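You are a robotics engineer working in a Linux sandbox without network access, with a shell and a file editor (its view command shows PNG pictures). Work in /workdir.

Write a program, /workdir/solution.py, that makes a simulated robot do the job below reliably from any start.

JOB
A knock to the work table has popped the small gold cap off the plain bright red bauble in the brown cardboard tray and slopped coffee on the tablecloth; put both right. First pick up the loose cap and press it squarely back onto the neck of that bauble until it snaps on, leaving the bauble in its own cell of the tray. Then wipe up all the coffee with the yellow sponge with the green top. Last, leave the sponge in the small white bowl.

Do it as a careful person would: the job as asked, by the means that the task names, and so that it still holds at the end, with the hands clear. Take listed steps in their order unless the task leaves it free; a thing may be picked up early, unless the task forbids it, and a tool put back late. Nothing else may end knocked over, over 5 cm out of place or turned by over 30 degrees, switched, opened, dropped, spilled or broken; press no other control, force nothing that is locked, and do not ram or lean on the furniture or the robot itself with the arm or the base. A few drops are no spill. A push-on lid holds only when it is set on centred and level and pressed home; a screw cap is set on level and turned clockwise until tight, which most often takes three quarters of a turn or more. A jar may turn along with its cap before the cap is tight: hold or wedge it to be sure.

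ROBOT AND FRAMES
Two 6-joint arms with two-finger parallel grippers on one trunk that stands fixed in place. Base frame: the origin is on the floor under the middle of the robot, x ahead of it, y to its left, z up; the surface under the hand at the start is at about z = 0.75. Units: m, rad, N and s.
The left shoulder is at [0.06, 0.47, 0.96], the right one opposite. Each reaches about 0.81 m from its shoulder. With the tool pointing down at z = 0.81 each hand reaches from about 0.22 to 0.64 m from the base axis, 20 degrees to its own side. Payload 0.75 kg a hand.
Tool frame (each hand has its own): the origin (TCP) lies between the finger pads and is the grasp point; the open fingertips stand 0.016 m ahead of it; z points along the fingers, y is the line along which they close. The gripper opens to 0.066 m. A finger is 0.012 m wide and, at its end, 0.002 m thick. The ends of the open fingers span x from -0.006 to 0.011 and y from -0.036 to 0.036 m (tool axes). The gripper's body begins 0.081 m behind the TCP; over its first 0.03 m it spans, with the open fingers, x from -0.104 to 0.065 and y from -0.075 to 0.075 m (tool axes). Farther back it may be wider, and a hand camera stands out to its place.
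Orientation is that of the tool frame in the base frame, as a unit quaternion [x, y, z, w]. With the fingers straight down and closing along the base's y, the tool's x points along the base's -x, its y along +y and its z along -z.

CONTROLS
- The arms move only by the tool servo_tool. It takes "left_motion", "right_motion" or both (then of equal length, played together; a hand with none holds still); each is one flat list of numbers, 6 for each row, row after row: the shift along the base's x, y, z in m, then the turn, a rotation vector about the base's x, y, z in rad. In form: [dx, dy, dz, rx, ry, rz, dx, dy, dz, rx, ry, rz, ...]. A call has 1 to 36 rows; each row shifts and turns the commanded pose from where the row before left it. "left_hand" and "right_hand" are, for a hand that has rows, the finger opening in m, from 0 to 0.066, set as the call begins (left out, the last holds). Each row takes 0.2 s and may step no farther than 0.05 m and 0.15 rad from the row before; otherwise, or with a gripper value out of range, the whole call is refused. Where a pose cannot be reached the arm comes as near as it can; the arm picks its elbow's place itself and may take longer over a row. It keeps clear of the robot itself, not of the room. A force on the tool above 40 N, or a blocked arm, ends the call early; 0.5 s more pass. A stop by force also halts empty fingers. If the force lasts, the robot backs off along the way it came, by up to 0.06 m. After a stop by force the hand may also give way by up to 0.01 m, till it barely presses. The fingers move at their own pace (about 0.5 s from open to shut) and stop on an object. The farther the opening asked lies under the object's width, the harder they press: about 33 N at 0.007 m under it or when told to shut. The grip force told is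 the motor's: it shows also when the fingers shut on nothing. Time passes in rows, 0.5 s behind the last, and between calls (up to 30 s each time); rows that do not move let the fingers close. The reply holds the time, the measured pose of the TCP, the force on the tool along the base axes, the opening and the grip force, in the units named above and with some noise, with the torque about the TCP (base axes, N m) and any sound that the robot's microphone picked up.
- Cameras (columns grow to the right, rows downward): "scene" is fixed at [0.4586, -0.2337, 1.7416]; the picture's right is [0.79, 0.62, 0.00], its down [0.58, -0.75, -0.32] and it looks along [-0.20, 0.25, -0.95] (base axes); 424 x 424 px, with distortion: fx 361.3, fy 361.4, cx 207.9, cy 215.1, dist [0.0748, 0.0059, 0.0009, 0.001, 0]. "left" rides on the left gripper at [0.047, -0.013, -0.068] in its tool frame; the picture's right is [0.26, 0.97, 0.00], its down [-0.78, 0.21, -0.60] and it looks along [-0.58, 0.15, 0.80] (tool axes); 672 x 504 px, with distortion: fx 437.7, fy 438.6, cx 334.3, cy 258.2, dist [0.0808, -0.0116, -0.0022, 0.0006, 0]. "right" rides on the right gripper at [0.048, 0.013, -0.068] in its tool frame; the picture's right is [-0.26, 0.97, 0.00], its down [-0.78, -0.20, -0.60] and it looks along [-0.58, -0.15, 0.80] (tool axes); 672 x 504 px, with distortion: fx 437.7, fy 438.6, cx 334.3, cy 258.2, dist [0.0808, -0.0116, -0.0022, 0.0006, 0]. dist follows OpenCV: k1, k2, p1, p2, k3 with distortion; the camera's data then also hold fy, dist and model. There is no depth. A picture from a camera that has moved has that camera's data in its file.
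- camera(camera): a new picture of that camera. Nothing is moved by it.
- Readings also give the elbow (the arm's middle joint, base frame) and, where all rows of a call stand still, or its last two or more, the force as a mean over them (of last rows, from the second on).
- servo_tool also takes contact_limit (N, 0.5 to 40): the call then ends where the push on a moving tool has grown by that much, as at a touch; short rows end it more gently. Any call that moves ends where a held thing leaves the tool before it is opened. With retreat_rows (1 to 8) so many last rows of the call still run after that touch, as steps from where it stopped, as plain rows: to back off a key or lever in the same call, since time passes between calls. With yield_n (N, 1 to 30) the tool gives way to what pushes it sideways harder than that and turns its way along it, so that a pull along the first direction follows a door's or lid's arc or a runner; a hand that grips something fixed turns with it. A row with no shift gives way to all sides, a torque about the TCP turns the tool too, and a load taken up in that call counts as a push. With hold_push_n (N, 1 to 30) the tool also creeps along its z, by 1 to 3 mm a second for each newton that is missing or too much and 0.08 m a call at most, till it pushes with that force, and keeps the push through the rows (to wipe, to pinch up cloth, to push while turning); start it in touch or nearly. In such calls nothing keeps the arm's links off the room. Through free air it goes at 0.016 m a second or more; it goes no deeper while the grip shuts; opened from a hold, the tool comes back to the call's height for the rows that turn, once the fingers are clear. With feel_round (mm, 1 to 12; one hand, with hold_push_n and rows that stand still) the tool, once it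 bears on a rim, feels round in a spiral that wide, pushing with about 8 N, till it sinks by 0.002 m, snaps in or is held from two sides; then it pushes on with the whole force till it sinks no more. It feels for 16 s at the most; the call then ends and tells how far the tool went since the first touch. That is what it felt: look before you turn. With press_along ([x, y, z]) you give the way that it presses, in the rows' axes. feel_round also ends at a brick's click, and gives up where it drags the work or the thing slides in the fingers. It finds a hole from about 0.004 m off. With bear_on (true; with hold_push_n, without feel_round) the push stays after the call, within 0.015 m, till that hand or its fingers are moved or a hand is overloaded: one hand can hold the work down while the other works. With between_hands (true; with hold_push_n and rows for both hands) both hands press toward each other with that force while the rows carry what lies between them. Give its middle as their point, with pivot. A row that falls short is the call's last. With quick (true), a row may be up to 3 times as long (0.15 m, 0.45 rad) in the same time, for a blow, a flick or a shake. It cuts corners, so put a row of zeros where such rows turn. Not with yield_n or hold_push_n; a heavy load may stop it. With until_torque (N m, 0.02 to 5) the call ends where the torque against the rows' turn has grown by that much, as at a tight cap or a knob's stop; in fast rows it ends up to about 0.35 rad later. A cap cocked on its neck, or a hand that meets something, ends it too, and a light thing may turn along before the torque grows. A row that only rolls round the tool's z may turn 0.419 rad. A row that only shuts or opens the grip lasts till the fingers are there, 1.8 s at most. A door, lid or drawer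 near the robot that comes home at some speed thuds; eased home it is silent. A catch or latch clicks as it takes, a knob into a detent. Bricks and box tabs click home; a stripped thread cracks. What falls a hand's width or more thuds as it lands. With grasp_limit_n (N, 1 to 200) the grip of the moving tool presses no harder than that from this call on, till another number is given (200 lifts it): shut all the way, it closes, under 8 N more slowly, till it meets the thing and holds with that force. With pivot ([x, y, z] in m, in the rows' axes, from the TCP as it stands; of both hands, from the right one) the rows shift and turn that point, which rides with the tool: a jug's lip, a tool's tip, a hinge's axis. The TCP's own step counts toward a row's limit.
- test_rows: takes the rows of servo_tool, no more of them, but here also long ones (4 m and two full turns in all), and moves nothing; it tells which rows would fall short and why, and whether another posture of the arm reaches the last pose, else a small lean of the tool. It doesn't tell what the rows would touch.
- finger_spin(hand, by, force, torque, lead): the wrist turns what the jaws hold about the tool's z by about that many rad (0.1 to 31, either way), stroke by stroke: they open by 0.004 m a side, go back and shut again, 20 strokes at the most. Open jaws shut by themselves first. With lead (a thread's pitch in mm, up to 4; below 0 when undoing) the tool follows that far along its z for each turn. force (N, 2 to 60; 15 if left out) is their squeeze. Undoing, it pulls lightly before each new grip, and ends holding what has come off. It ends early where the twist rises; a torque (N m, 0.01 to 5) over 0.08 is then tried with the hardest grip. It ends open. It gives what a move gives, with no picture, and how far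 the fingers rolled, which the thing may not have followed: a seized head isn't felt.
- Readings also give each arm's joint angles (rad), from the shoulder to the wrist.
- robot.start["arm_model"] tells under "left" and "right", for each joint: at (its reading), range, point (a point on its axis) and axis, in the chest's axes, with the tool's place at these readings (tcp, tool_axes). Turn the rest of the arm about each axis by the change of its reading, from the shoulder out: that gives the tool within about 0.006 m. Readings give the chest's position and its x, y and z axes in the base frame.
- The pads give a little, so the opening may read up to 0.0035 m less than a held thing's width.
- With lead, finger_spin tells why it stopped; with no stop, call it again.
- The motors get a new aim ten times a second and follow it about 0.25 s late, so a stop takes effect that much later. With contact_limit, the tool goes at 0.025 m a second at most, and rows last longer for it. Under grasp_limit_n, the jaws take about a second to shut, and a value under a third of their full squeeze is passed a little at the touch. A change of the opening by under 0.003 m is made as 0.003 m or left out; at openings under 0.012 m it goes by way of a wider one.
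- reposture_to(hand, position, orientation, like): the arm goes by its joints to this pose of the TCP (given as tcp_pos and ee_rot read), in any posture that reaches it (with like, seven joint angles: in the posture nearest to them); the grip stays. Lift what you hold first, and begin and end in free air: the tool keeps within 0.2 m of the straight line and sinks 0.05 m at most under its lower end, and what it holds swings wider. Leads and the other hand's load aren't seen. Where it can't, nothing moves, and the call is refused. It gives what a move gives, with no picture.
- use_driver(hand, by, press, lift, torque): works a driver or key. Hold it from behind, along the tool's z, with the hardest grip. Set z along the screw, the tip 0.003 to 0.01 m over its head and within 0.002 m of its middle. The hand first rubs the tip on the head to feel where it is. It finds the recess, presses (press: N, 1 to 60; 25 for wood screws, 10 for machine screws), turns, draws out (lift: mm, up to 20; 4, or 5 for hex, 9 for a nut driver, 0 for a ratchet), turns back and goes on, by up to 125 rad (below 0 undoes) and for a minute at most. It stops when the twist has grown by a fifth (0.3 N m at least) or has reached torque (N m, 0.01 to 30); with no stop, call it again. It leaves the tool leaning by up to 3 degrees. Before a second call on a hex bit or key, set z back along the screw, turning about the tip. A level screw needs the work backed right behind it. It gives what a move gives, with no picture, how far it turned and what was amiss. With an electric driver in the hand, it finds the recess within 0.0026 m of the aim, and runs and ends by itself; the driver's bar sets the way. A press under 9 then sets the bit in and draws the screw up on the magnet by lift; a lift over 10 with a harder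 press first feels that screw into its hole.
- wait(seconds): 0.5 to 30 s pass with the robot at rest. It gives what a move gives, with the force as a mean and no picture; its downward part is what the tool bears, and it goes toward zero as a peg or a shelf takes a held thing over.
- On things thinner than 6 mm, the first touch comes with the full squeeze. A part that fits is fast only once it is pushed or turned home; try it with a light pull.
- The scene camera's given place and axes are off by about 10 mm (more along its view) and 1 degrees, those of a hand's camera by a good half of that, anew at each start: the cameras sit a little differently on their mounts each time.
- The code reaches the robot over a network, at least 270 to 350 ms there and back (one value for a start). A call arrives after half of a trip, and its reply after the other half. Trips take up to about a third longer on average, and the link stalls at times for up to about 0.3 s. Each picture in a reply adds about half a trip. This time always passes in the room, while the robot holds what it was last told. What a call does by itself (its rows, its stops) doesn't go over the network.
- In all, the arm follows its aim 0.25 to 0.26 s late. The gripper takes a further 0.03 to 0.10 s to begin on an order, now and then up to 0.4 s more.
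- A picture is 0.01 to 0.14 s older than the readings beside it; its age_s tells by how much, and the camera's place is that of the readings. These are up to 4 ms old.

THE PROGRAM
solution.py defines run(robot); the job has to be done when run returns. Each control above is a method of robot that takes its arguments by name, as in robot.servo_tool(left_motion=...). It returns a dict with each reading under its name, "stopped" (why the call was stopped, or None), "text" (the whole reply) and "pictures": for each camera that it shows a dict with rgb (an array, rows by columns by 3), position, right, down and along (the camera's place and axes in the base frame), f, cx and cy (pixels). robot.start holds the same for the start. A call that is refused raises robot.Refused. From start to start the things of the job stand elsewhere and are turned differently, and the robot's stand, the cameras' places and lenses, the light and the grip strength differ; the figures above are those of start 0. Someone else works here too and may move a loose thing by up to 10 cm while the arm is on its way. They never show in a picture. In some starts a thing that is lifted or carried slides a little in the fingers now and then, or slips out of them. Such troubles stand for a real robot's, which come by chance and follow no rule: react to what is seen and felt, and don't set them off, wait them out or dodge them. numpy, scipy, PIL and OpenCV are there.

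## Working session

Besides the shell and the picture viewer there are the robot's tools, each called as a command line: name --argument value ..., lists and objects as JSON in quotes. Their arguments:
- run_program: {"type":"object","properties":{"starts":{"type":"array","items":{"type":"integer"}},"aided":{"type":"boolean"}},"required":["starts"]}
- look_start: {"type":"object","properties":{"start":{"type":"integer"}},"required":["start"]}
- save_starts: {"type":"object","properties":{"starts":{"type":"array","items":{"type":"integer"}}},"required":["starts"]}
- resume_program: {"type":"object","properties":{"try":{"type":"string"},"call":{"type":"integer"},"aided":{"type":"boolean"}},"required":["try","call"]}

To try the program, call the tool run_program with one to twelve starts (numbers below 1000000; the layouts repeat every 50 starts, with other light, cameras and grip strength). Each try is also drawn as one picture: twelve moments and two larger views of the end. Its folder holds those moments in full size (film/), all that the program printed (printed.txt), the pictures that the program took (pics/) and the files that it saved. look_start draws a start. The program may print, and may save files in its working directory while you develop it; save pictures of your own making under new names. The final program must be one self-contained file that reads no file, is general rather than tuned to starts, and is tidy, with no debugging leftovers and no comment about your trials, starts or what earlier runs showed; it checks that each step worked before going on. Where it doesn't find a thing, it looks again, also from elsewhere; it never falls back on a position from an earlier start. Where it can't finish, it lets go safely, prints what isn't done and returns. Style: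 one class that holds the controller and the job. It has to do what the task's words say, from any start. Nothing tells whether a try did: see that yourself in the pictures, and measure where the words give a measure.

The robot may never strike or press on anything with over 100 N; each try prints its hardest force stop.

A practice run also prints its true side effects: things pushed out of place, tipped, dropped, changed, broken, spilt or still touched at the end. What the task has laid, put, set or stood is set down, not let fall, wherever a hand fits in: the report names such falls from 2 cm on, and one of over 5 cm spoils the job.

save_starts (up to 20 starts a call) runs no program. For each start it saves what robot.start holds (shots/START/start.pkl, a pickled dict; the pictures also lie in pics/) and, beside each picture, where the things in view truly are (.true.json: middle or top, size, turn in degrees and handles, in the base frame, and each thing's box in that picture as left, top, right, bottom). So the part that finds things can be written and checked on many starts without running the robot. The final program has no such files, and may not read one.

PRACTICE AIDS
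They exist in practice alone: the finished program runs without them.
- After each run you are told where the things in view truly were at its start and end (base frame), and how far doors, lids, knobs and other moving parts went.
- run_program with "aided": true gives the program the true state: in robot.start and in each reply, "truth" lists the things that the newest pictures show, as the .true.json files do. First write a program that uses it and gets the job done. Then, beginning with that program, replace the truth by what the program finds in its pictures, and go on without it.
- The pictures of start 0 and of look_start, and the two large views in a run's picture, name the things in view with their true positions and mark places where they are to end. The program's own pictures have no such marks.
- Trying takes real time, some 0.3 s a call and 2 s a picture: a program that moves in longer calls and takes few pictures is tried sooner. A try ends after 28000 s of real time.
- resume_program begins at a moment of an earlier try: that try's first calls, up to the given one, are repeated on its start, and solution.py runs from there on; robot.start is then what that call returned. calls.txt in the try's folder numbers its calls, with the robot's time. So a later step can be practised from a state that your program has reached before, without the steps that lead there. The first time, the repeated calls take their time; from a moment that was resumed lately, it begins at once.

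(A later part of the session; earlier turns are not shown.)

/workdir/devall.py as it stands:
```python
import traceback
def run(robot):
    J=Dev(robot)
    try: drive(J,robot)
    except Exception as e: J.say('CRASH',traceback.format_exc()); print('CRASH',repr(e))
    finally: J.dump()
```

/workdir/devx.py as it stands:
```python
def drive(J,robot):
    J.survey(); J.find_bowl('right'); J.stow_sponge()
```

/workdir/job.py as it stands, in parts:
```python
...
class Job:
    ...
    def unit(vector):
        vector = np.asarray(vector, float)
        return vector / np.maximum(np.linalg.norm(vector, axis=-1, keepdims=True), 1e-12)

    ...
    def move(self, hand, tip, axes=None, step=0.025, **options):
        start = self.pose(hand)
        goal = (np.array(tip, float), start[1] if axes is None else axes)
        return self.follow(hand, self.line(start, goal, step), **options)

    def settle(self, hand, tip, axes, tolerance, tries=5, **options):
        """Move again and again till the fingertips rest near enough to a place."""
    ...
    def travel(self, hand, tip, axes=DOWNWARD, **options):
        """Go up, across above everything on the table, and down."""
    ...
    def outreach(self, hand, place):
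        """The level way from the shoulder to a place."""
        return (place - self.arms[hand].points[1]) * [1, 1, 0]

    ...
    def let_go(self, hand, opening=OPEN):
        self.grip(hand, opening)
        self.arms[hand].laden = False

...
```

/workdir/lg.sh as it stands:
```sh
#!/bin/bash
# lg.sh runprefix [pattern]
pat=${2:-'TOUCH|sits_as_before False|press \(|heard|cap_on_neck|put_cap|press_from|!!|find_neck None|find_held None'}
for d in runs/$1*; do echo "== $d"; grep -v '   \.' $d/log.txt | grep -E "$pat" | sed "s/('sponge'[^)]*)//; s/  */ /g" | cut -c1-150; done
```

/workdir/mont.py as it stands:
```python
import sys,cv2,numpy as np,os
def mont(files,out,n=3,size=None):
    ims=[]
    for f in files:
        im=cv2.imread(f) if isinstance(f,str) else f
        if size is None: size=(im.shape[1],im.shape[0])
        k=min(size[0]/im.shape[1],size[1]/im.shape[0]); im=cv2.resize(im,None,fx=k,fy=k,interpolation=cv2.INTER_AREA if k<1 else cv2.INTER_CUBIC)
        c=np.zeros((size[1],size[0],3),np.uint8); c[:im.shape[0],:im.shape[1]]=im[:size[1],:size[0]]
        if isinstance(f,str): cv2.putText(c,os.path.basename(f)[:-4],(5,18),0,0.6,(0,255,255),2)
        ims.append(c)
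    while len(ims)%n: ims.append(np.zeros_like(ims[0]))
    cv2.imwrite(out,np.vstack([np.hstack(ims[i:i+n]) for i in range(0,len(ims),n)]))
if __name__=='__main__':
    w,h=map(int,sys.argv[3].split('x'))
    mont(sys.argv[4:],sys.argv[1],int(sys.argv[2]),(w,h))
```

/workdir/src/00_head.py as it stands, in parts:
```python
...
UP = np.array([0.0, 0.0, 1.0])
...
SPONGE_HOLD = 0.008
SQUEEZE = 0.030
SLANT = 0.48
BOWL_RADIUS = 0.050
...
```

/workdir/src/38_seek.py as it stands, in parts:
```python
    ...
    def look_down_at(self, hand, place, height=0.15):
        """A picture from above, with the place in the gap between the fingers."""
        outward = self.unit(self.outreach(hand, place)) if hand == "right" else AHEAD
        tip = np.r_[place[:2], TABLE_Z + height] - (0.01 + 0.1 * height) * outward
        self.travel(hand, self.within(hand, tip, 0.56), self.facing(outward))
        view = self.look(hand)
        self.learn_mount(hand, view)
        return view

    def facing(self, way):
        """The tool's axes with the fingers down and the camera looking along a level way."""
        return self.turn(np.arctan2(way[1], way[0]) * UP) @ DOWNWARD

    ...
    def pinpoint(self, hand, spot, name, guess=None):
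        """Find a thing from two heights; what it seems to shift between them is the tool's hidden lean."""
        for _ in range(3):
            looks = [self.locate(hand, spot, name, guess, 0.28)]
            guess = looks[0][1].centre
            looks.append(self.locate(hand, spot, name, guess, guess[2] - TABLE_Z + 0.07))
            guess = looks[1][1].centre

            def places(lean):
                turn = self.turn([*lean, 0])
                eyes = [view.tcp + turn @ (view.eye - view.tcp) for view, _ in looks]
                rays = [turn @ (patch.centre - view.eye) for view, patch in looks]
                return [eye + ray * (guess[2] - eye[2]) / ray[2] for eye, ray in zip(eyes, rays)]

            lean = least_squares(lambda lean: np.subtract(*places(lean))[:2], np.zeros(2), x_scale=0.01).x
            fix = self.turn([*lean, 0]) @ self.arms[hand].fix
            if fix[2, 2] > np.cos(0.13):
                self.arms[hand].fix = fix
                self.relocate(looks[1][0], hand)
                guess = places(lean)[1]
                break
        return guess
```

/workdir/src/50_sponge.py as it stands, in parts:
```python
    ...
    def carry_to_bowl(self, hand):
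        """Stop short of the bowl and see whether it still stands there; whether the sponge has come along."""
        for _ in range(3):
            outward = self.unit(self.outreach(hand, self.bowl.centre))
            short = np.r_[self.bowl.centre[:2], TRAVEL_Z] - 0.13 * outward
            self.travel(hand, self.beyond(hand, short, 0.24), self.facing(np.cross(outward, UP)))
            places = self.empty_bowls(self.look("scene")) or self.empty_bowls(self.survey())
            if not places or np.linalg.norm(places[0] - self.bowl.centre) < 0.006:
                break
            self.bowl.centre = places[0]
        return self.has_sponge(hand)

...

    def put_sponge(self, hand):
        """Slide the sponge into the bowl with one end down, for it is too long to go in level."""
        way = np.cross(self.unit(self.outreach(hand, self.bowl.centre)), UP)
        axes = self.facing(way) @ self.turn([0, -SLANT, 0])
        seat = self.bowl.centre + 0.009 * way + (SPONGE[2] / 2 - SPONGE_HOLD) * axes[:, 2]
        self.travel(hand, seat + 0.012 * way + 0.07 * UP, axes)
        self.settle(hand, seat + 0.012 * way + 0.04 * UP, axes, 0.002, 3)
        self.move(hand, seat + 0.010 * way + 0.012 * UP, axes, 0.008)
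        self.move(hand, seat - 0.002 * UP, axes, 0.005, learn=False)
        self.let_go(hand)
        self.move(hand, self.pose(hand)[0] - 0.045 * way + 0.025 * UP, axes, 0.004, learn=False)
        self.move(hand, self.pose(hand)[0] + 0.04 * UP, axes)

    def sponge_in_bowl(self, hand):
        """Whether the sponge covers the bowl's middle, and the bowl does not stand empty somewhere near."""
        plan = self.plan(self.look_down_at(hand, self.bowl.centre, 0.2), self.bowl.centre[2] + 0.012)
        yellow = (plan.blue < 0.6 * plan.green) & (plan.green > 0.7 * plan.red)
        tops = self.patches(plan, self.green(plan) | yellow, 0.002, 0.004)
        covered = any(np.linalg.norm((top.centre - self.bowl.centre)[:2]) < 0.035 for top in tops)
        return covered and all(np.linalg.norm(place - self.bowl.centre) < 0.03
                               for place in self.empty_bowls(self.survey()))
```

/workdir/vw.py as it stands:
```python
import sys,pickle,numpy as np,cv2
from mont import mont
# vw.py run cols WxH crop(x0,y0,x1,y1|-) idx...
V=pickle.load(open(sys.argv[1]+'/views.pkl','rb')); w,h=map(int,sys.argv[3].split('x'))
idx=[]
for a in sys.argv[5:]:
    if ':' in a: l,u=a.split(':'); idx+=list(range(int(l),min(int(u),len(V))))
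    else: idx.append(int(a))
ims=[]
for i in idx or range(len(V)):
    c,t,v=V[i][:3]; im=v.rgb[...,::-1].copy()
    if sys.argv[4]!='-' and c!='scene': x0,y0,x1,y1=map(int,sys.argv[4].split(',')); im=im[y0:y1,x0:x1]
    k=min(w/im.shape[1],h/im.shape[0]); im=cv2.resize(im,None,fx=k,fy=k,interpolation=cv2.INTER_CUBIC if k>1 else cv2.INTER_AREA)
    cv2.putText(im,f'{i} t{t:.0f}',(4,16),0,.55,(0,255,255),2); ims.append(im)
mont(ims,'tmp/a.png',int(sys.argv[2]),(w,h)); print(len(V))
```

View /workdir/tmp/a.png

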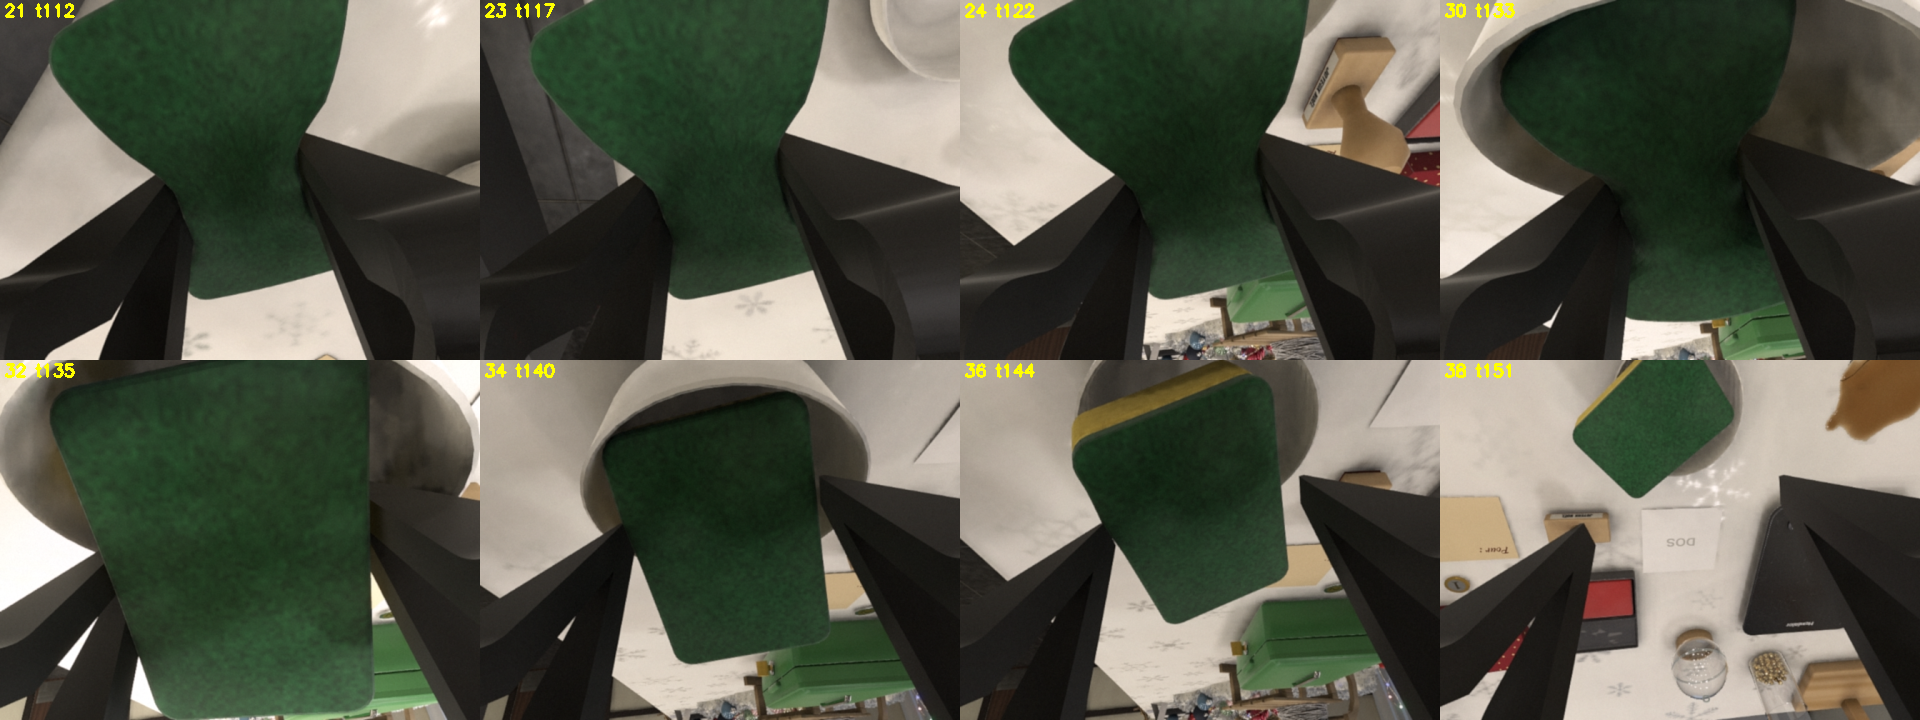

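```bash
cd /workdir && for s in 138 118; do grep -E "   \.|look .* right" runs/038_start$s/log.txt | sed 's/  */ /g; s/F \[[^]]*\]//' | cut -c1-100 | tail -22; done; grep -E "spot_bowl|pinpoint" runs/038_start138/log.txt | cut -c1-70 | head -14; python - <<'EOF'
import pickle,numpy as np
from scipy.spatial.transform import Rotation as R
for s in (138,118,121,127):
    V=pickle.load(open(f'/workdir/runs/038_start{s}/views.pkl','rb')); v=[x[2] for x in V if x[0]=='right'][-1]
    print(s,np.degrees(R.from_matrix(v.tool@v.read_tool.T).as_rotvec()).round(1), ((v.eye-v.tcp)@v.tool*1e3).round(1))
EOF
```

```text
t109 . r [ 301.3 -349. 757.9]  w 32.5 g 9 q [ 26 14 138 0 28 50] 
t112 . r [ 300.2 -349.7 797.9]  w 33.2 g 9 q [ 26 6 137 0 37 50] 
t112 look 21 right [('sponge', [0.298, -0.347, 0.804], None)]
t117 . r [ 319.2 -361. 879.8]  w 33.2 g 9 q [ 23 -5 129 -1 56 90] 
t117 look 23 right [('sponge', [0.317, -0.354, 0.887], None)]
t122 . r [ 446. -335.2 857.3]  w 33.2 g 9 q [ 33 22 102 -30 65 115] 
t122 look 24 right [('sponge', [0.434, -0.333, 0.853], None)]
t126 . r [ 447.4 -334.8 831.7]  w 33.2 g 9 q [ 32 25 103 -31 61 117] 
t126 look 26 right [('sponge', [0.436, -0.334, 0.828], None)]
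t129 . r [ 447.1 -333.4 803.1]  w 33.2 g 9 q [ 33 28 104 -33 58 121] 
t129 look 28 right [('sponge', [0.435, -0.333, 0.801], None)]
t133 . r [ 444.6 -326.1 792.9]  w 33.2 g 9 q [ 34 30 104 -33 57 122] 
t133 look 30 right [('sponge', [0.432, -0.326, 0.796], None)]
t135 . r [ 444.2 -324.7 792.8]  w 64.2 g 0 q [ 34 30 104 -33 57 122] 
t135 look 32 right [('sponge', [0.431, -0.324, 0.804], None)]
t140 . r [ 424.7 -284.7 813. ]  w 66.0 g 0 q [ 40 29 100 -30 64 123] 
t140 look 34 right [('sponge', [0.418, -0.308, 0.803], None)]
t144 . r [ 424. -284.3 847.4]  w 66.0 g 0 q [ 40 25 99 -28 69 120] 
t144 look 36 right [('sponge', [0.414, -0.308, 0.823], None)]
t151 . r [ 412. -323.4 952.1]  w 66.0 g 0 q [22 7 99 1 74 -1] 
t151 look 38 right [('sponge', [0.417, -0.316, 0.814], None)]
t156 . r [ 251.4 -501.5 1037.7]  w 66.0 g 0 q [-10 -32 120 0 90 -9] 
t62 . r [ 337.4 -300.4 759.7]  w 32.2 g 10 q [ 31 21 124 2 37 -23] 
t65 . r [ 338.8 -302.3 798.3]  w 31.9 g 10 q [ 31 15 123 2 44 -22] 
t65 look 13 right [('sponge', [0.339, -0.296, 0.803], None)]
t73 . r [ 349.7 -324.2 879.7]  w 31.9 g 9 q [ 26 3 120 0 59 90] 
t73 look 15 right [('sponge', [0.35, -0.322, 0.885], None)]
t78 . r [ 474. -291.5 856.6]  w 31.9 g 9 q [ 35 29 89 -27 71 108] 
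t78 look 16 right [('sponge', [0.472, -0.283, 0.862], None)]
t81 . r [ 475.6 -289.5 831.1]  w 31.9 g 10 q [ 35 32 90 -28 67 111] 
t81 look 18 right [('sponge', [0.473, -0.281, 0.836], None)]
t85 . r [ 474.5 -286.6 804.4]  w 31.9 g 9 q [ 35 35 90 -28 64 113] 
t85 look 20 right [('sponge', [0.472, -0.278, 0.809], None)]
t88 . r [ 470.7 -279.5 790.6]  w 31.9 g 10 q [ 36 37 90 -29 63 115] 
t88 look 22 right [('sponge', [0.468, -0.27, 0.798], None)]
t91 . r [ 470.6 -278.8 790.7]  w 66.0 g 0 q [ 37 37 90 -29 63 115] 
t91 look 24 right [('sponge', [0.468, -0.271, 0.801], None)]
t96 . r [ 450.4 -239.1 812.2]  w 66.0 g 0 q [ 42 36 87 -26 69 117] 
t96 look 26 right [('sponge', [0.457, -0.258, 0.806], None)]
t99 . r [ 449.3 -238.7 848.3]  w 66.0 g 0 q [ 42 32 85 -26 74 114] 
t99 look 28 right [('sponge', [0.459, -0.252, 0.811], None)]
t106 . r [ 438.8 -278.6 952.9]  w 66.0 g 0 q [25 17 85 3 81 -1] 
t106 look 30 right [('sponge', [0.459, -0.252, 0.811], None)]
t111 . r [ 251.2 -502.3 1037.2]  w 66.0 g 0 q [ -9 -30 119 0 92 -9] 
t9 spot_bowl ({centre=[ 434.7 -313.3  799. ] way=[1000.    0.    0.] l
t9 > locate (right spot_bowl bowl None)
t9 spot_bowl ({centre=[ 434.8 -313.1  799. ] way=[1000.    0.    0.] l
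t9 spot_bowl ({centre=[ 434.8 -313.1  799. ] way=[1000.    0.    0.] l
t16 spot_bowl ({centre=[ 448.9 -333.4  799. ] way=[447.2 894.4   0. ] 
t16 > locate (right spot_bowl bowl [ 448.9 -333.4  799. ])
t20 spot_bowl ({centre=[ 438.2 -311.4  799. ] way=[ 707.1 -707.1    0.
t20 > locate (right spot_bowl bowl [ 438.2 -311.4  799. ])
t25 spot_bowl ({centre=[ 448.3 -334.   799. ] way=[   0. 1000.    0.] 
t25 > locate (right spot_bowl bowl [ 448.3 -334.   799. ])
t30 spot_bowl ({centre=[ 437.9 -311.9  799. ] way=[ 832.1 -554.7    0.
t30 > locate (right spot_bowl bowl [ 437.9 -311.9  799. ])
t34 spot_bowl ({centre=[ 448.7 -334.   799. ] way=[   0. 1000.    0.] 
t34 > locate (right spot_bowl bowl [ 448.7 -334.   799. ])
138 [0. 0. 0.] [ 56.9  14.3 -75. ]
118 [-0.1 -2.6 -0. ] [ 35.3  12.1 -60.2]
121 [-1.7  0.1 -0. ] [ 58.9  15.  -69.1]
127 [-1.  -2.2  0. ] [ 51.6  12.9 -68.1]
```

```bash
cd /workdir && cp src/50_sponge.py tmp/50_sponge_slant.py && sed -i 's/if fix\[2, 2\] > np.cos(0.13):/if fix[2, 2] > np.cos(0.2):/' src/38_seek.py && python - <<'EOF'
p='src/50_sponge.py'; s=open(p).read()
a=s.index('    def put_sponge(self, hand):'); b=s.index('    def sponge_in_bowl(')
s=s[:a]+'''    def put_sponge(self, hand):
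        """Lay the sponge on the rim, off the middle: it is too long to go in level, but so its inner end sinks in."""
        way = self.unit(self.outreach(hand, self.bowl.centre))
        axes = self.facing(way)
        seat = self.bowl.centre + OVERHANG * way + SPONGE_HOLD * UP
        self.travel(hand, seat + 0.04 * UP, axes)
        self.settle(hand, seat + 0.012 * UP, axes, 0.0015, 4)
        self.move(hand, seat, axes, 0.005)
        self.let_go(hand)
        self.move(hand, seat - 0.015 * way + 0.03 * UP, axes, 0.004)

'''+s[b:]
s=s.replace("self.facing(np.cross(outward, UP)))","self.facing(outward))")
open(p,'w').write(s)
EOF
sed -i 's/^SLANT = 0.48/OVERHANG = 0.015/' src/00_head.py; cat devbase.py devall.py devx.py > dev.py; ./build.sh dev.py
```

```text
(no output)
```

run_program --starts '[138,118,122]' --aided true

```text
start 138: the program ran to its end; ended at 114 s after 66 calls; force stops 0; side effects: sponge was laid on the spill, not wiped over it; picture: runs/039_start138/film.png
truly, at the start (base frame, m): plain bauble middle [0.374, 0.278, 0.786], turned -90.0 degrees; sponge middle [0.3, -0.349, 0.766]; weighing bowl middle [0.442, -0.301, 0.774], turned 99.0 degrees; bauble cap middle [0.374, 0.134, 0.823], turned -90.0 degrees; bauble cap middle [0.374, 0.206, 0.823], turned -90.0 degrees; bauble cap middle [0.374, 0.062, 0.823], turned -90.0 degrees; bauble cap middle [0.446, 0.134, 0.823], turned -90.0 degrees; plain bauble middle [0.374, 0.134, 0.786], turned -90.0 degrees; bauble cap middle [0.446, 0.206, 0.823], turned -90.0 degrees; plain bauble middle [0.374, 0.206, 0.786], turned -90.0 degrees; plain bauble middle [0.374, 0.062, 0.786], turned -90.0 degrees; plain bauble middle [0.446, 0.134, 0.786], turned -90.0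 degrees; plain bauble middle [0.446, 0.206, 0.786], turned -90.0 degrees; bauble cap middle [0.446, 0.278, 0.823], turned -90.0 degrees; bauble tray middle [0.41, 0.17, 0.764], turned -90.0 degrees; bauble cap middle [0.29, 0.02, 0.759], turned -90.0 degrees
truly, at the end (base frame, m): plain bauble middle [0.374, 0.278, 0.786], turned -90.0 degrees; sponge middle [0.44, -0.319, 0.815]; weighing bowl middle [0.442, -0.301, 0.774], turned 99.0 degrees; bauble cap middle [0.446, 0.278, 0.823], turned -90.0 degrees; bauble cap middle [0.374, 0.206, 0.823], turned -90.0 degrees; plain bauble middle [0.446, 0.278, 0.786], turned -90.0 degrees; heat press switch middle [0.534, 0.577, 0.771], slid to 0.0 (shut 0.0, open 0.014); rubber stamp middle [0.54, -0.39, 0.789], turned -90.0 degrees; plain bauble middle [0.374, 0.206, 0.786], turned -90.0 degrees; gift card middle [0.545, -0.51, 0.75], turned -90.0 degrees; white print blank middle [0.545, 0.46, 0.751], turned -90.0 degrees; bauble cap middle [0.446, 0.206, 0.823], turned -90.0 degrees; cash box key middle [0.52, -0.723, 0.79], turned to 0.0 degrees (shut 0.0, open 90.0); plain bauble middle [0.446, 0.206, 0.786], turned -90.0 degrees; engraver switch middle [0.634, 0.287, 0.95], slid to 0.0 (shut 0.0, open 0.014)
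truly, parts that move: kitchen scale tare button slides from 0 (shut) to 2 (open) mm: -0 at the start, -0 to -0 on the way, -0 at the end; heat press switch slides from 0 (shut) to 14 (open) mm: 0 at the start, 0 to 0 on the way, 0 at the end; engraver switch slides from 0 (shut) to 14 (open) mm: 0 at the start, 0 to 0 on the way, 0 at the end; cash box lid turns from 0 (shut) to 105 (open) degrees: -0 at the start, -0 to -0 on the way, -0 at the end; cash box key turns from 0 (shut) to 90 (open) degrees: 0 at the start, 0 to 0 on the way, 0 at the end

start 118: the program ran to its end; ended at 107 s after 64 calls; force stops 0; side effects: sponge was laid on the spill, not wiped over it; picture: runs/039_start118/film.png
truly, at the start (base frame, m): plain bauble middle [0.374, 0.278, 0.786], turned -90.0 degrees; sponge middle [0.337, -0.294, 0.766]; weighing bowl middle [0.463, -0.26, 0.774], turned -4.0 degrees; bauble cap middle [0.374, 0.206, 0.823], turned -90.0 degrees; bauble cap middle [0.374, 0.134, 0.823], turned -90.0 degrees; bauble cap middle [0.446, 0.206, 0.823], turned -90.0 degrees; bauble cap middle [0.446, 0.134, 0.823], turned -90.0 degrees; bauble cap middle [0.374, 0.062, 0.823], turned -90.0 degrees; plain bauble middle [0.374, 0.206, 0.786], turned -90.0 degrees; plain bauble middle [0.374, 0.134, 0.786], turned -90.0 degrees; bauble cap middle [0.446, 0.278, 0.823], turned -90.0 degrees; plain bauble middle [0.446, 0.206, 0.786], turned -90.0 degrees; plain bauble middle [0.446, 0.134, 0.786], turned -90.0 degrees; bauble tray middle [0.41, 0.17, 0.764], turned -90.0 degrees; plain bauble middle [0.374, 0.062, 0.786], turned -90.0 degrees; plain bauble middle [0.446, 0.278, 0.786], turned -90.0 degrees
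truly, at the end (base frame, m): plain bauble middle [0.374, 0.278, 0.786], turned -90.0 degrees; sponge middle [0.471, -0.255, 0.802]; weighing bowl middle [0.462, -0.261, 0.774], turned -2.0 degrees; bauble cap middle [0.446, 0.278, 0.823], turned -90.0 degrees; bauble cap middle [0.374, 0.206, 0.823], turned -90.0 degrees; plain bauble middle [0.446, 0.278, 0.786], turned -90.0 degrees; heat press switch middle [0.534, 0.577, 0.771], slid to 0.0 (shut 0.0, open 0.014); rubber stamp middle [0.54, -0.39, 0.789], turned -90.0 degrees; plain bauble middle [0.374, 0.206, 0.786], turned -90.0 degrees; white print blank middle [0.545, 0.46, 0.751], turned -90.0 degrees; bauble cap middle [0.446, 0.206, 0.823], turned -90.0 degrees; gift card middle [0.545, -0.51, 0.75], turned -90.0 degrees; cash box key middle [0.52, -0.723, 0.79], turned to 0.0 degrees (shut 0.0, open 90.0); plain bauble middle [0.446, 0.206, 0.786], turned -90.0 degrees; bauble cap middle [0.374, 0.134, 0.823], turned -90.0 degrees
truly, parts that move: kitchen scale tare button slides from 0 (shut) to 2 (open) mm: -0 at the start, -0 to -0 on the way, -0 at the end; heat press switch slides from 0 (shut) to 14 (open) mm: 0 at the start, 0 to 0 on the way, 0 at the end; turntable switch slides from 0 (shut) to 14 (open) mm: 0 at the start, 0 to 0 on the way, 0 at the end; cash box key turns from 0 (shut) to 90 (open) degrees: 0 at the start, 0 to 0 on the way, 0 at the end

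start 122: the program ran to its end; ended at 186 s after 106 calls; force stops 0; side effects: sponge was laid on the spill, not wiped over it; picture: runs/039_start122/film.png
truly, at the start (base frame, m): plain bauble middle [0.374, 0.278, 0.786], turned -90.0 degrees; sponge middle [0.269, -0.203, 0.766]; weighing bowl middle [0.445, -0.252, 0.774], turned -180.0 degrees; bauble cap middle [0.374, 0.134, 0.823], turned -90.0 degrees; bauble cap middle [0.374, 0.206, 0.823], turned -90.0 degrees; bauble cap middle [0.374, 0.062, 0.823], turned -90.0 degrees; bauble cap middle [0.446, 0.134, 0.823], turned -90.0 degrees; bauble cap middle [0.446, 0.206, 0.823], turned -90.0 degrees; plain bauble middle [0.374, 0.134, 0.786], turned -90.0 degrees; plain bauble middle [0.374, 0.062, 0.786], turned -90.0 degrees; plain bauble middle [0.374, 0.206, 0.786], turned -90.0 degrees; bauble cap middle [0.29, 0.02, 0.759], turned -90.0 degrees; bauble cap middle [0.446, 0.278, 0.823], turned -90.0 degrees; plain bauble middle [0.446, 0.134, 0.786], turned -90.0 degrees; plain bauble middle [0.446, 0.206, 0.786], turned -90.0 degrees; bauble tray middle [0.41, 0.17, 0.764], turned -90.0 degrees
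truly, at the end (base frame, m): plain bauble middle [0.374, 0.278, 0.786], turned -90.0 degrees; sponge middle [0.439, -0.251, 0.811]; weighing bowl middle [0.445, -0.251, 0.774], turned -177.0 degrees; bauble cap middle [0.446, 0.278, 0.823], turned -90.0 degrees; bauble cap middle [0.374, 0.206, 0.823], turned -90.0 degrees; plain bauble middle [0.446, 0.278, 0.786], turned -90.0 degrees; heat press switch middle [0.534, 0.577, 0.771], slid to 0.0 (shut 0.0, open 0.014); rubber stamp middle [0.54, -0.39, 0.789], turned -90.0 degrees; plain bauble middle [0.374, 0.206, 0.786], turned -90.0 degrees; white print blank middle [0.545, 0.46, 0.751], turned -90.0 degrees; bauble cap middle [0.446, 0.206, 0.823], turned -90.0 degrees; gift card middle [0.545, -0.51, 0.75], turned -90.0 degrees; cash box key middle [0.52, -0.723, 0.79], turned to 0.0 degrees (shut 0.0, open 90.0); plain bauble middle [0.446, 0.206, 0.786], turned -90.0 degrees; bauble cap middle [0.374, 0.134, 0.823], turned -90.0 degrees
truly, parts that move: kitchen scale tare button slides from 0 (shut) to 2 (open) mm: -0 at the start, -0 to -0 on the way, -0 at the end; turntable switch slides from 0 (shut) to 14 (open) mm: 0 at the start, 0 to 0 on the way, 0 at the end; heat press switch slides from 0 (shut) to 14 (open) mm: 0 at the start, 0 to 0 on the way, 0 at the end; cash box key turns from 0 (shut) to 90 (open) degrees: 0 at the start, 0 to 0 on the way, 0 at the end
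```

```bash
cd /workdir && ./lg.sh 039 'PUT|put_sponge|dents|!!|CRASH|Error|sponge_in_bowl [TF]'
```

```text
== runs/039_start118
t52 dents [-0. 0.5]
t63 dents [-0. -0.3]
t66 dents [ 0. -0.1]
t68 !! stopped in row 2 (right hand): the held thing left the tool; the commanded pose is now the measured one
t77 > put_sponge [ 464.8 -266.6 799. ]
t82 PUT tip [ 478.2 -259.4 841.3] {'sponge': [477, -255, 847], 'g bowl': [463, -260, 774]}
t84 PUT tip [ 477.1 -259.7 817.9] {'sponge': [477, -255, 824], 'g bowl': [463, -260, 774]}
t87 PUT tip [ 479.2 -260.2 818.8] {'sponge': [478, -256, 825], 'g bowl': [463, -260, 774]}
t91 PUT tip [ 478.1 -260.8 808.1] {'sponge': [477, -256, 814], 'g bowl': [463, -260, 774]}
t93 PUT tip [ 478.5 -260.6 808.1] {'sponge': [474, -257, 805], 'g bowl': [463, -260, 774]}
t98 PUT tip [ 464.5 -265.7 835.7] {'sponge': [471, -255, 802], 'g bowl': [462, -261, 774]}
t107 sponge_in_bowl True
== runs/039_start122
t59 dents [-0.1 0.7]
t74 dents [0. 0.2]
t77 dents [0. 7.2]
t90 dents [-0. 0.2]
t93 dents [0. 3.1]
t111 dents [-0. 0.5]
t122 dents [-0. 0.5]
t136 dents [0. 0.3]
t139 dents [0. 0.1]
t146 !! stopped in row 7 (right hand): the held thing left the tool; the commanded pose is now the measured one
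t151 > put_sponge [ 424.1 -278.5 799. ]
t156 PUT tip [ 435.5 -270.7 842. ] {'sponge': [438, -260, 842], 'g bowl': [445, -252, 774]}
t159 PUT tip [ 437.9 -273.7 816.6] {'sponge': [439, -262, 818], 'g bowl': [442, -253, 777]}
t162 PUT tip [ 437. -272.3 817.2] {'sponge': [439, -261, 819], 'g bowl': [442, -253, 778]}
t165 PUT tip [ 437.6 -270.8 817.8] {'sponge': [439, -260, 819], 'g bowl': [442, -253, 777]}
t169 PUT tip [ 437.9 -269.6 807.7] {'sponge': [439, -258, 812], 'g bowl': [442, -253, 777]}
t172 PUT tip [ 437.9 -269.5 807.8] {'sponge': [439, -251, 811], 'g bowl': [445, -251, 774]}
t176 PUT tip [ 425. -278.2 835.7] {'sponge': [439, -251, 811], 'g bowl': [445, -251, 774]}
t185 sponge_in_bowl True
== runs/039_start138
t54 dents [ 2.1 -0. ]
t65 dents [-0. -0.1]
t68 dents [ 0. -0.]
t83 > put_sponge [ 435.5 -297. 799. ]
t89 PUT tip [ 445.7 -288.5 838.6] {'sponge': [442, -289, 844], 'g bowl': [442, -301, 774]}
t92 PUT tip [ 448.8 -292.8 818.1] {'sponge': [445, -293, 823], 'g bowl': [442, -301, 774]}
t95 PUT tip [ 447.9 -290.7 818.7] {'sponge': [444, -292, 824], 'g bowl': [442, -301, 774]}
t98 PUT tip [ 447.6 -290.9 808.4] {'sponge': [445, -292, 815], 'g bowl': [443, -301, 775]}
t101 PUT tip [ 448.6 -290.3 808.2] {'sponge': [444, -292, 814], 'g bowl': [442, -301, 774]}
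t105 PUT tip [ 434. -296.5 833.4] {'sponge': [440, -296, 817], 'g bowl': [442, -301, 774]}
t114 sponge_in_bowl True
```

```bash
cd /workdir; for s in 122 138; do sed -n '1,/scene_shift/p' runs/039_start$s/log.txt | grep -v "> locate\|locate (" | sed 's/  */ /g; s/F \[[^]]*\]//; s/way=\[[^]]*\]//g; s/length=[^ ]* width=[^ ]*//g' | cut -c1-150 | sed -n '3,16p'; done; python - <<'EOF'
import pickle,numpy as np
from scipy.spatial.transform import Rotation as R
for s in (122,138,118):
    V=pickle.load(open(f'/workdir/runs/039_start{s}/views.pkl','rb'))
    for v in [x[2] for x in V if x[0]=='right'][:4]:
        print(s,np.degrees(R.from_matrix(v.tool@v.read_tool.T).as_rotvec()).round(1), ((v.eye-v.tcp)@v.tool*1e3).round(1))
EOF
python vw.py runs/039_start122 3 560x420 - 2 3 4
```

```text
t10 look 0 scene 
t10 spot_bowl ({centre=[ 435.1 -247.9 799. ]   score=0.9832} {centre=[ 518.9 -580.9 799. ]   score=0.6218})
t10 look 1 scene 
t10 spot_bowl ({centre=[ 435. -247.8 799. ]   score=0.9669} {centre=[ 519.9 -580. 799. ]   score=0.625})
t10 spot_bowl ({centre=[ 435. -247.8 799. ]   score=0.9669} {centre=[ 519.9 -580. 799. ]   score=0.625})
t16 . r [ 400.4 -261.8 1022.5]  w 66.1 g 0 q [31 9 83 1 89 0] 
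t16 look 2 right [('sponge', [0.269, -0.203, 0.766], None)]
t16 spot_bowl ({centre=[ 424.2 -245.2 799. ]   score=0.898})
t20 . r [ 400.6 -258.7 868.2]  w 66.1 g 0 q [ 32 17 103 0 61 -1] 
t20 look 3 right [('sponge', [0.269, -0.203, 0.766], None)]
t20 spot_bowl ({centre=[ 423.2 -266.5 799. ]   score=0.9423})
t20 pinpoint [ 424.1 -278.5 799. ]
t26 . r [ 250.8 -502.1 1037.2]  w 66.1 g 0 q [-17 -30 120 8 92 -17] 
t26 look 4 scene 
t9 look 0 scene 
t9 spot_bowl ({centre=[ 434.7 -313.3 799. ]   score=0.8868})
t9 look 1 scene 
t9 spot_bowl ({centre=[ 434.8 -313.1 799. ]   score=0.8792})
t9 spot_bowl ({centre=[ 434.8 -313.1 799. ]   score=0.8792})
t15 . r [ 399.5 -325. 1024.9]  w 66.0 g 0 q [23 3 90 0 88 1] 
t15 look 2 right [('sponge', [0.3, -0.349, 0.766], None)]
t15 spot_bowl ({centre=[ 448.8 -333.3 799. ]   score=0.9425} {centre=[ 448.9 -333.4 799. ]   score=0.6933})
t19 . r [ 423.8 -340.5 867.4]  w 66.0 g 0 q [ 20 14 106 0 59 0] 
t19 look 3 right [('sponge', [0.3, -0.349, 0.766], None)]
t19 spot_bowl ({centre=[ 438.2 -311.3 799. ]   score=0.9192} {centre=[ 436.9 -316.5 799. ]   score=0.8469})
t19 pinpoint [ 435.5 -297. 799. ]
t25 . r [ 251.4 -501.2 1036.6]  w 66.0 g 0 q [ -1 -34 122 -8 88 0] 
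t25 look 4 scene 
122 [0. 0. 0.] [ 48.4  14.6 -68.7]
122 [-7.9  0.   0. ] [ 48.4  14.6 -68.6]
122 [-7.9  0.  -0. ] [ 48.4  14.6 -68.6]
122 [-7.9  0.   0. ] [ 48.4  14.6 -68.6]
138 [0. 0. 0.] [ 56.8  14.4 -75. ]
138 [ 8.5  3.1 -0. ] [ 56.9  14.3 -75. ]
138 [ 8.5  3.1 -0. ] [ 56.9  14.2 -75. ]
138 [ 8.5  3.1 -0. ] [ 56.9  14.2 -75. ]
118 [0. 0. 0.] [ 35.3  12.1 -60.2]
118 [0. 0. 0.] [ 35.3  12.  -60.3]
118 [-0.1 -2.6  0. ] [ 35.3  12.1 -60.3]
118 [-0.1 -2.6  0. ] [ 35.3  12.1 -60.3]
48
```

View /workdir/tmp/a.png

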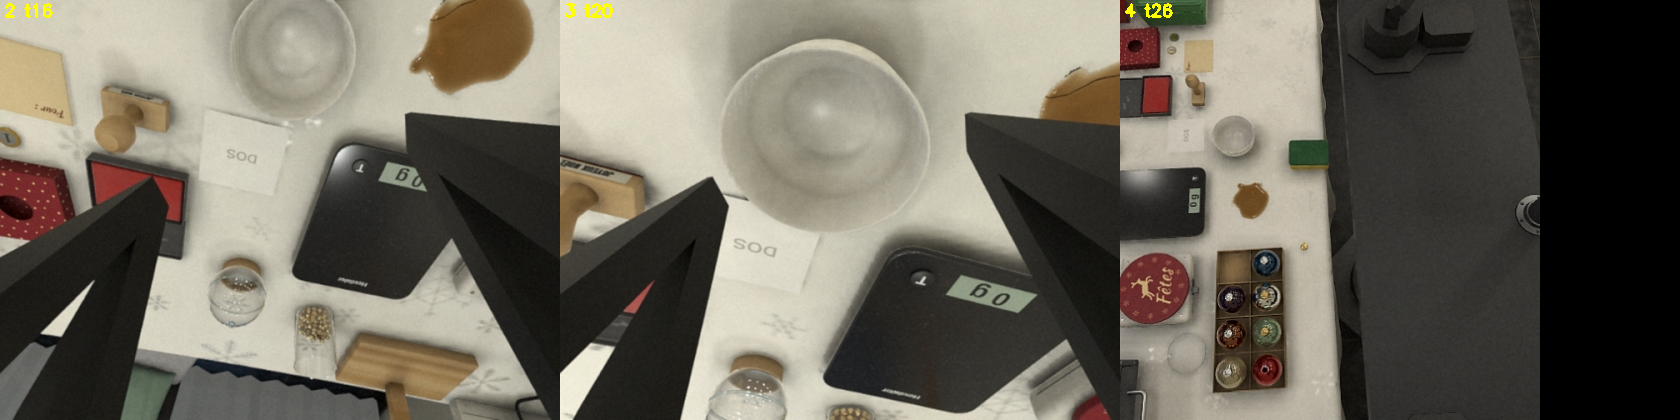

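```bash
cd /workdir && sed -n '1,73p;89,130p' src/20_calib.py
```

```text
    # --------------------------------------------------------- calibration

    def finger_edges(self, opening, count=16):
        """Points on the fingers' outlines in the tool frame, and the way that each edge runs."""
        points, ways = [], []
        for side in (-1, 1):
            for (start, end), sense in zip(FINGER_EDGES, (-1, 1, 1)):
                edge = (np.linspace(start, end, count) + [0, opening / 2, 0]) * [1, side, 1]
                points.append(edge)
                ways.append(np.tile(self.unit(edge[-1] - edge[0]) * sense * side, (count, 1)))
        return np.vstack(points), np.vstack(ways)

    def fit_mount(self, views, axes, eye):
        """The place of a hand camera in its tool frame, from the dark fingers in its pictures."""
        greys = [gaussian_filter(view.rgb.mean(2), 0.7) for view in views]
        edges = [self.finger_edges(view.opening) for view in views]

        def camera(error):
            return SimpleNamespace(lens=views[0].lens, dist=views[0].dist,
                                   axes=self.turn(error[:3]) @ axes, eye=eye + error[3:])

        def outline(error, points, ways):
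            spots = self.pixels(camera(error), points)
            along = self.unit(self.pixels(camera(error), points + 1e-4 * ways) - spots)
            return spots, along[:, ::-1] * [-1, 1]

        error = np.zeros(6)
        for step, span, gap in ((0.0015, 13, 5.0), (0.0005, 4, 2.5)):
            shifts = error[3:] + step * (np.indices((2 * span + 1,) * 3).reshape(3, -1).T - span)
            score = -np.sum((shifts / 0.006) ** 2, axis=1) * 0.002
            for grey, (points, ways) in zip(greys, edges):
                shade = gaussian_filter(np.log(np.clip(grey, 45, 110)), gap / 2)
                normals = outline(error, points[::3], ways[::3])[1]
                spots = self.pixels(camera(np.zeros(6)), points[::3] - shifts[:, None])
                rise = self.sample(shade, spots + gap * normals) - self.sample(shade, spots - gap * normals)
                score += rise.mean(1) / len(views)
            error[3:] = shifts[score.argmax()]
        for reach in (5, 3, 2):
            found = []
            for grey, (points, ways) in zip(greys, edges):
                spots, normals = outline(error, points, ways)
                spots, steep = self.seek_edges(grey, spots, normals, reach)
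                keep = steep > 8
                found.append((points[keep], spots[keep], normals[keep]))
            points, spots, normals = (np.vstack(part) for part in zip(*found))

            def misfit(guess):
                off = np.sum((self.pixels(camera(guess), points) - spots) * normals, axis=1)
                return np.r_[off, guess[:3] * 40, guess[3:] * 20]

            error = least_squares(misfit, error, loss="soft_l1", f_scale=0.3, x_scale=0.005).x
        share = np.sum(np.abs(misfit(error)[:-6]) < 0.7) / sum(len(edge[0]) for edge in edges)
        return camera(error).axes, camera(error).eye, share

    def learn_mount(self, hand, view):
        """Refine the camera's place on its hand with one more picture of the empty fingers."""
        arm = self.arms[hand]
        if len(arm.mount_views) < 3 and not arm.laden:
            arm.mount_views.append(view)
            axes, eye, share = self.fit_mount(arm.mount_views, *arm.given_mount)
            if share > 0.3:
                arm.mount = (axes, eye)
            else:
                arm.mount_views.pop()
            self.relocate(view, hand)

    def learn_lean(self, hand, view):
        """Correct the tool's read orientation by the upright and level edges in a picture."""
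        vertical = self.find_vertical(view)
        if vertical and vertical.doubt < 0.015:
            self.arms[hand].fix = self.swing(vertical.up, UP) @ self.arms[hand].fix
            self.relocate(view, hand)


    def find_vertical(self, view):
        """The true upward direction in the view's frame, from the edges of box-shaped things."""
        grey = cv2.undistort(cv2.cvtColor(view.rgb, cv2.COLOR_RGB2GRAY), view.lens, view.dist)
        clear = cv2.undistort(np.uint8(~self.finger_mask(view)), view.lens, view.dist)
        clear = cv2.erode(clear, np.ones((9, 9), np.uint8), borderValue=0) * 1.0
        grey = (255 * np.sqrt(cv2.GaussianBlur(grey, (0, 0), 0.6) / 255.0)).astype(np.uint8)
        lines = cv2.createLineSegmentDetector().detect(grey)[0]
        if lines is None:
            return None
        ends = lines.reshape(-1, 2, 2).astype(float)
        length = np.linalg.norm(ends[:, 1] - ends[:, 0], axis=1)
        keep = (length > 22) & (self.sample(clear, ends.mean(1)) == 1)
        ends, length = ends[keep], length[keep]
        if len(ends) < 8:
            return None
        rays = np.concatenate([(ends - view.lens[:2, 2]) / np.diag(view.lens)[:2], np.ones((len(ends), 2, 1))], 2)
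        normals = self.unit(np.cross(rays[:, 0], rays[:, 1])) @ view.axes.T
        middles = self.unit(rays.mean(1)) @ view.axes.T
        noise = np.hypot(0.003, 0.3 / length)

        def misfits(frames):
            lever = np.sqrt(np.maximum(1 - (middles @ frames) ** 2, 0.02))
            return np.min(np.abs(normals @ frames) / lever, axis=-1)

        tilts = np.radians(np.indices((17, 17)).reshape(2, -1).T - 8.0)
        tilts = self.turn(np.c_[tilts, np.zeros(len(tilts))])
        best = []
        for yaw in np.radians(np.arange(90.0)):
            frames = tilts @ self.turn(UP * yaw)
            score = np.exp(-0.5 * (misfits(frames) / np.hypot(noise, 0.008)) ** 2) @ length
            best.append((score.max(), frames[score.argmax()]))
        frame = max(best, key=lambda item: item[0])[1]
        fit = least_squares(lambda turn: misfits(self.turn(turn) @ frame) / noise, np.zeros(3),
                            loss="arctan", f_scale=1.5, x_scale=0.01)
        frame = self.turn(fit.x) @ frame
        agree = misfits(frame) < 2 * noise
        family = np.argmin(np.abs(normals @ frame), axis=1)
        slopes = (np.cross(frame.T[family], normals) / noise[:, None])[agree]
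        doubt = np.sqrt(np.trace(np.linalg.inv(slopes.T @ slopes + np.eye(3))[:2, :2]))
        return SimpleNamespace(up=frame[:, 2], doubt=doubt)
```

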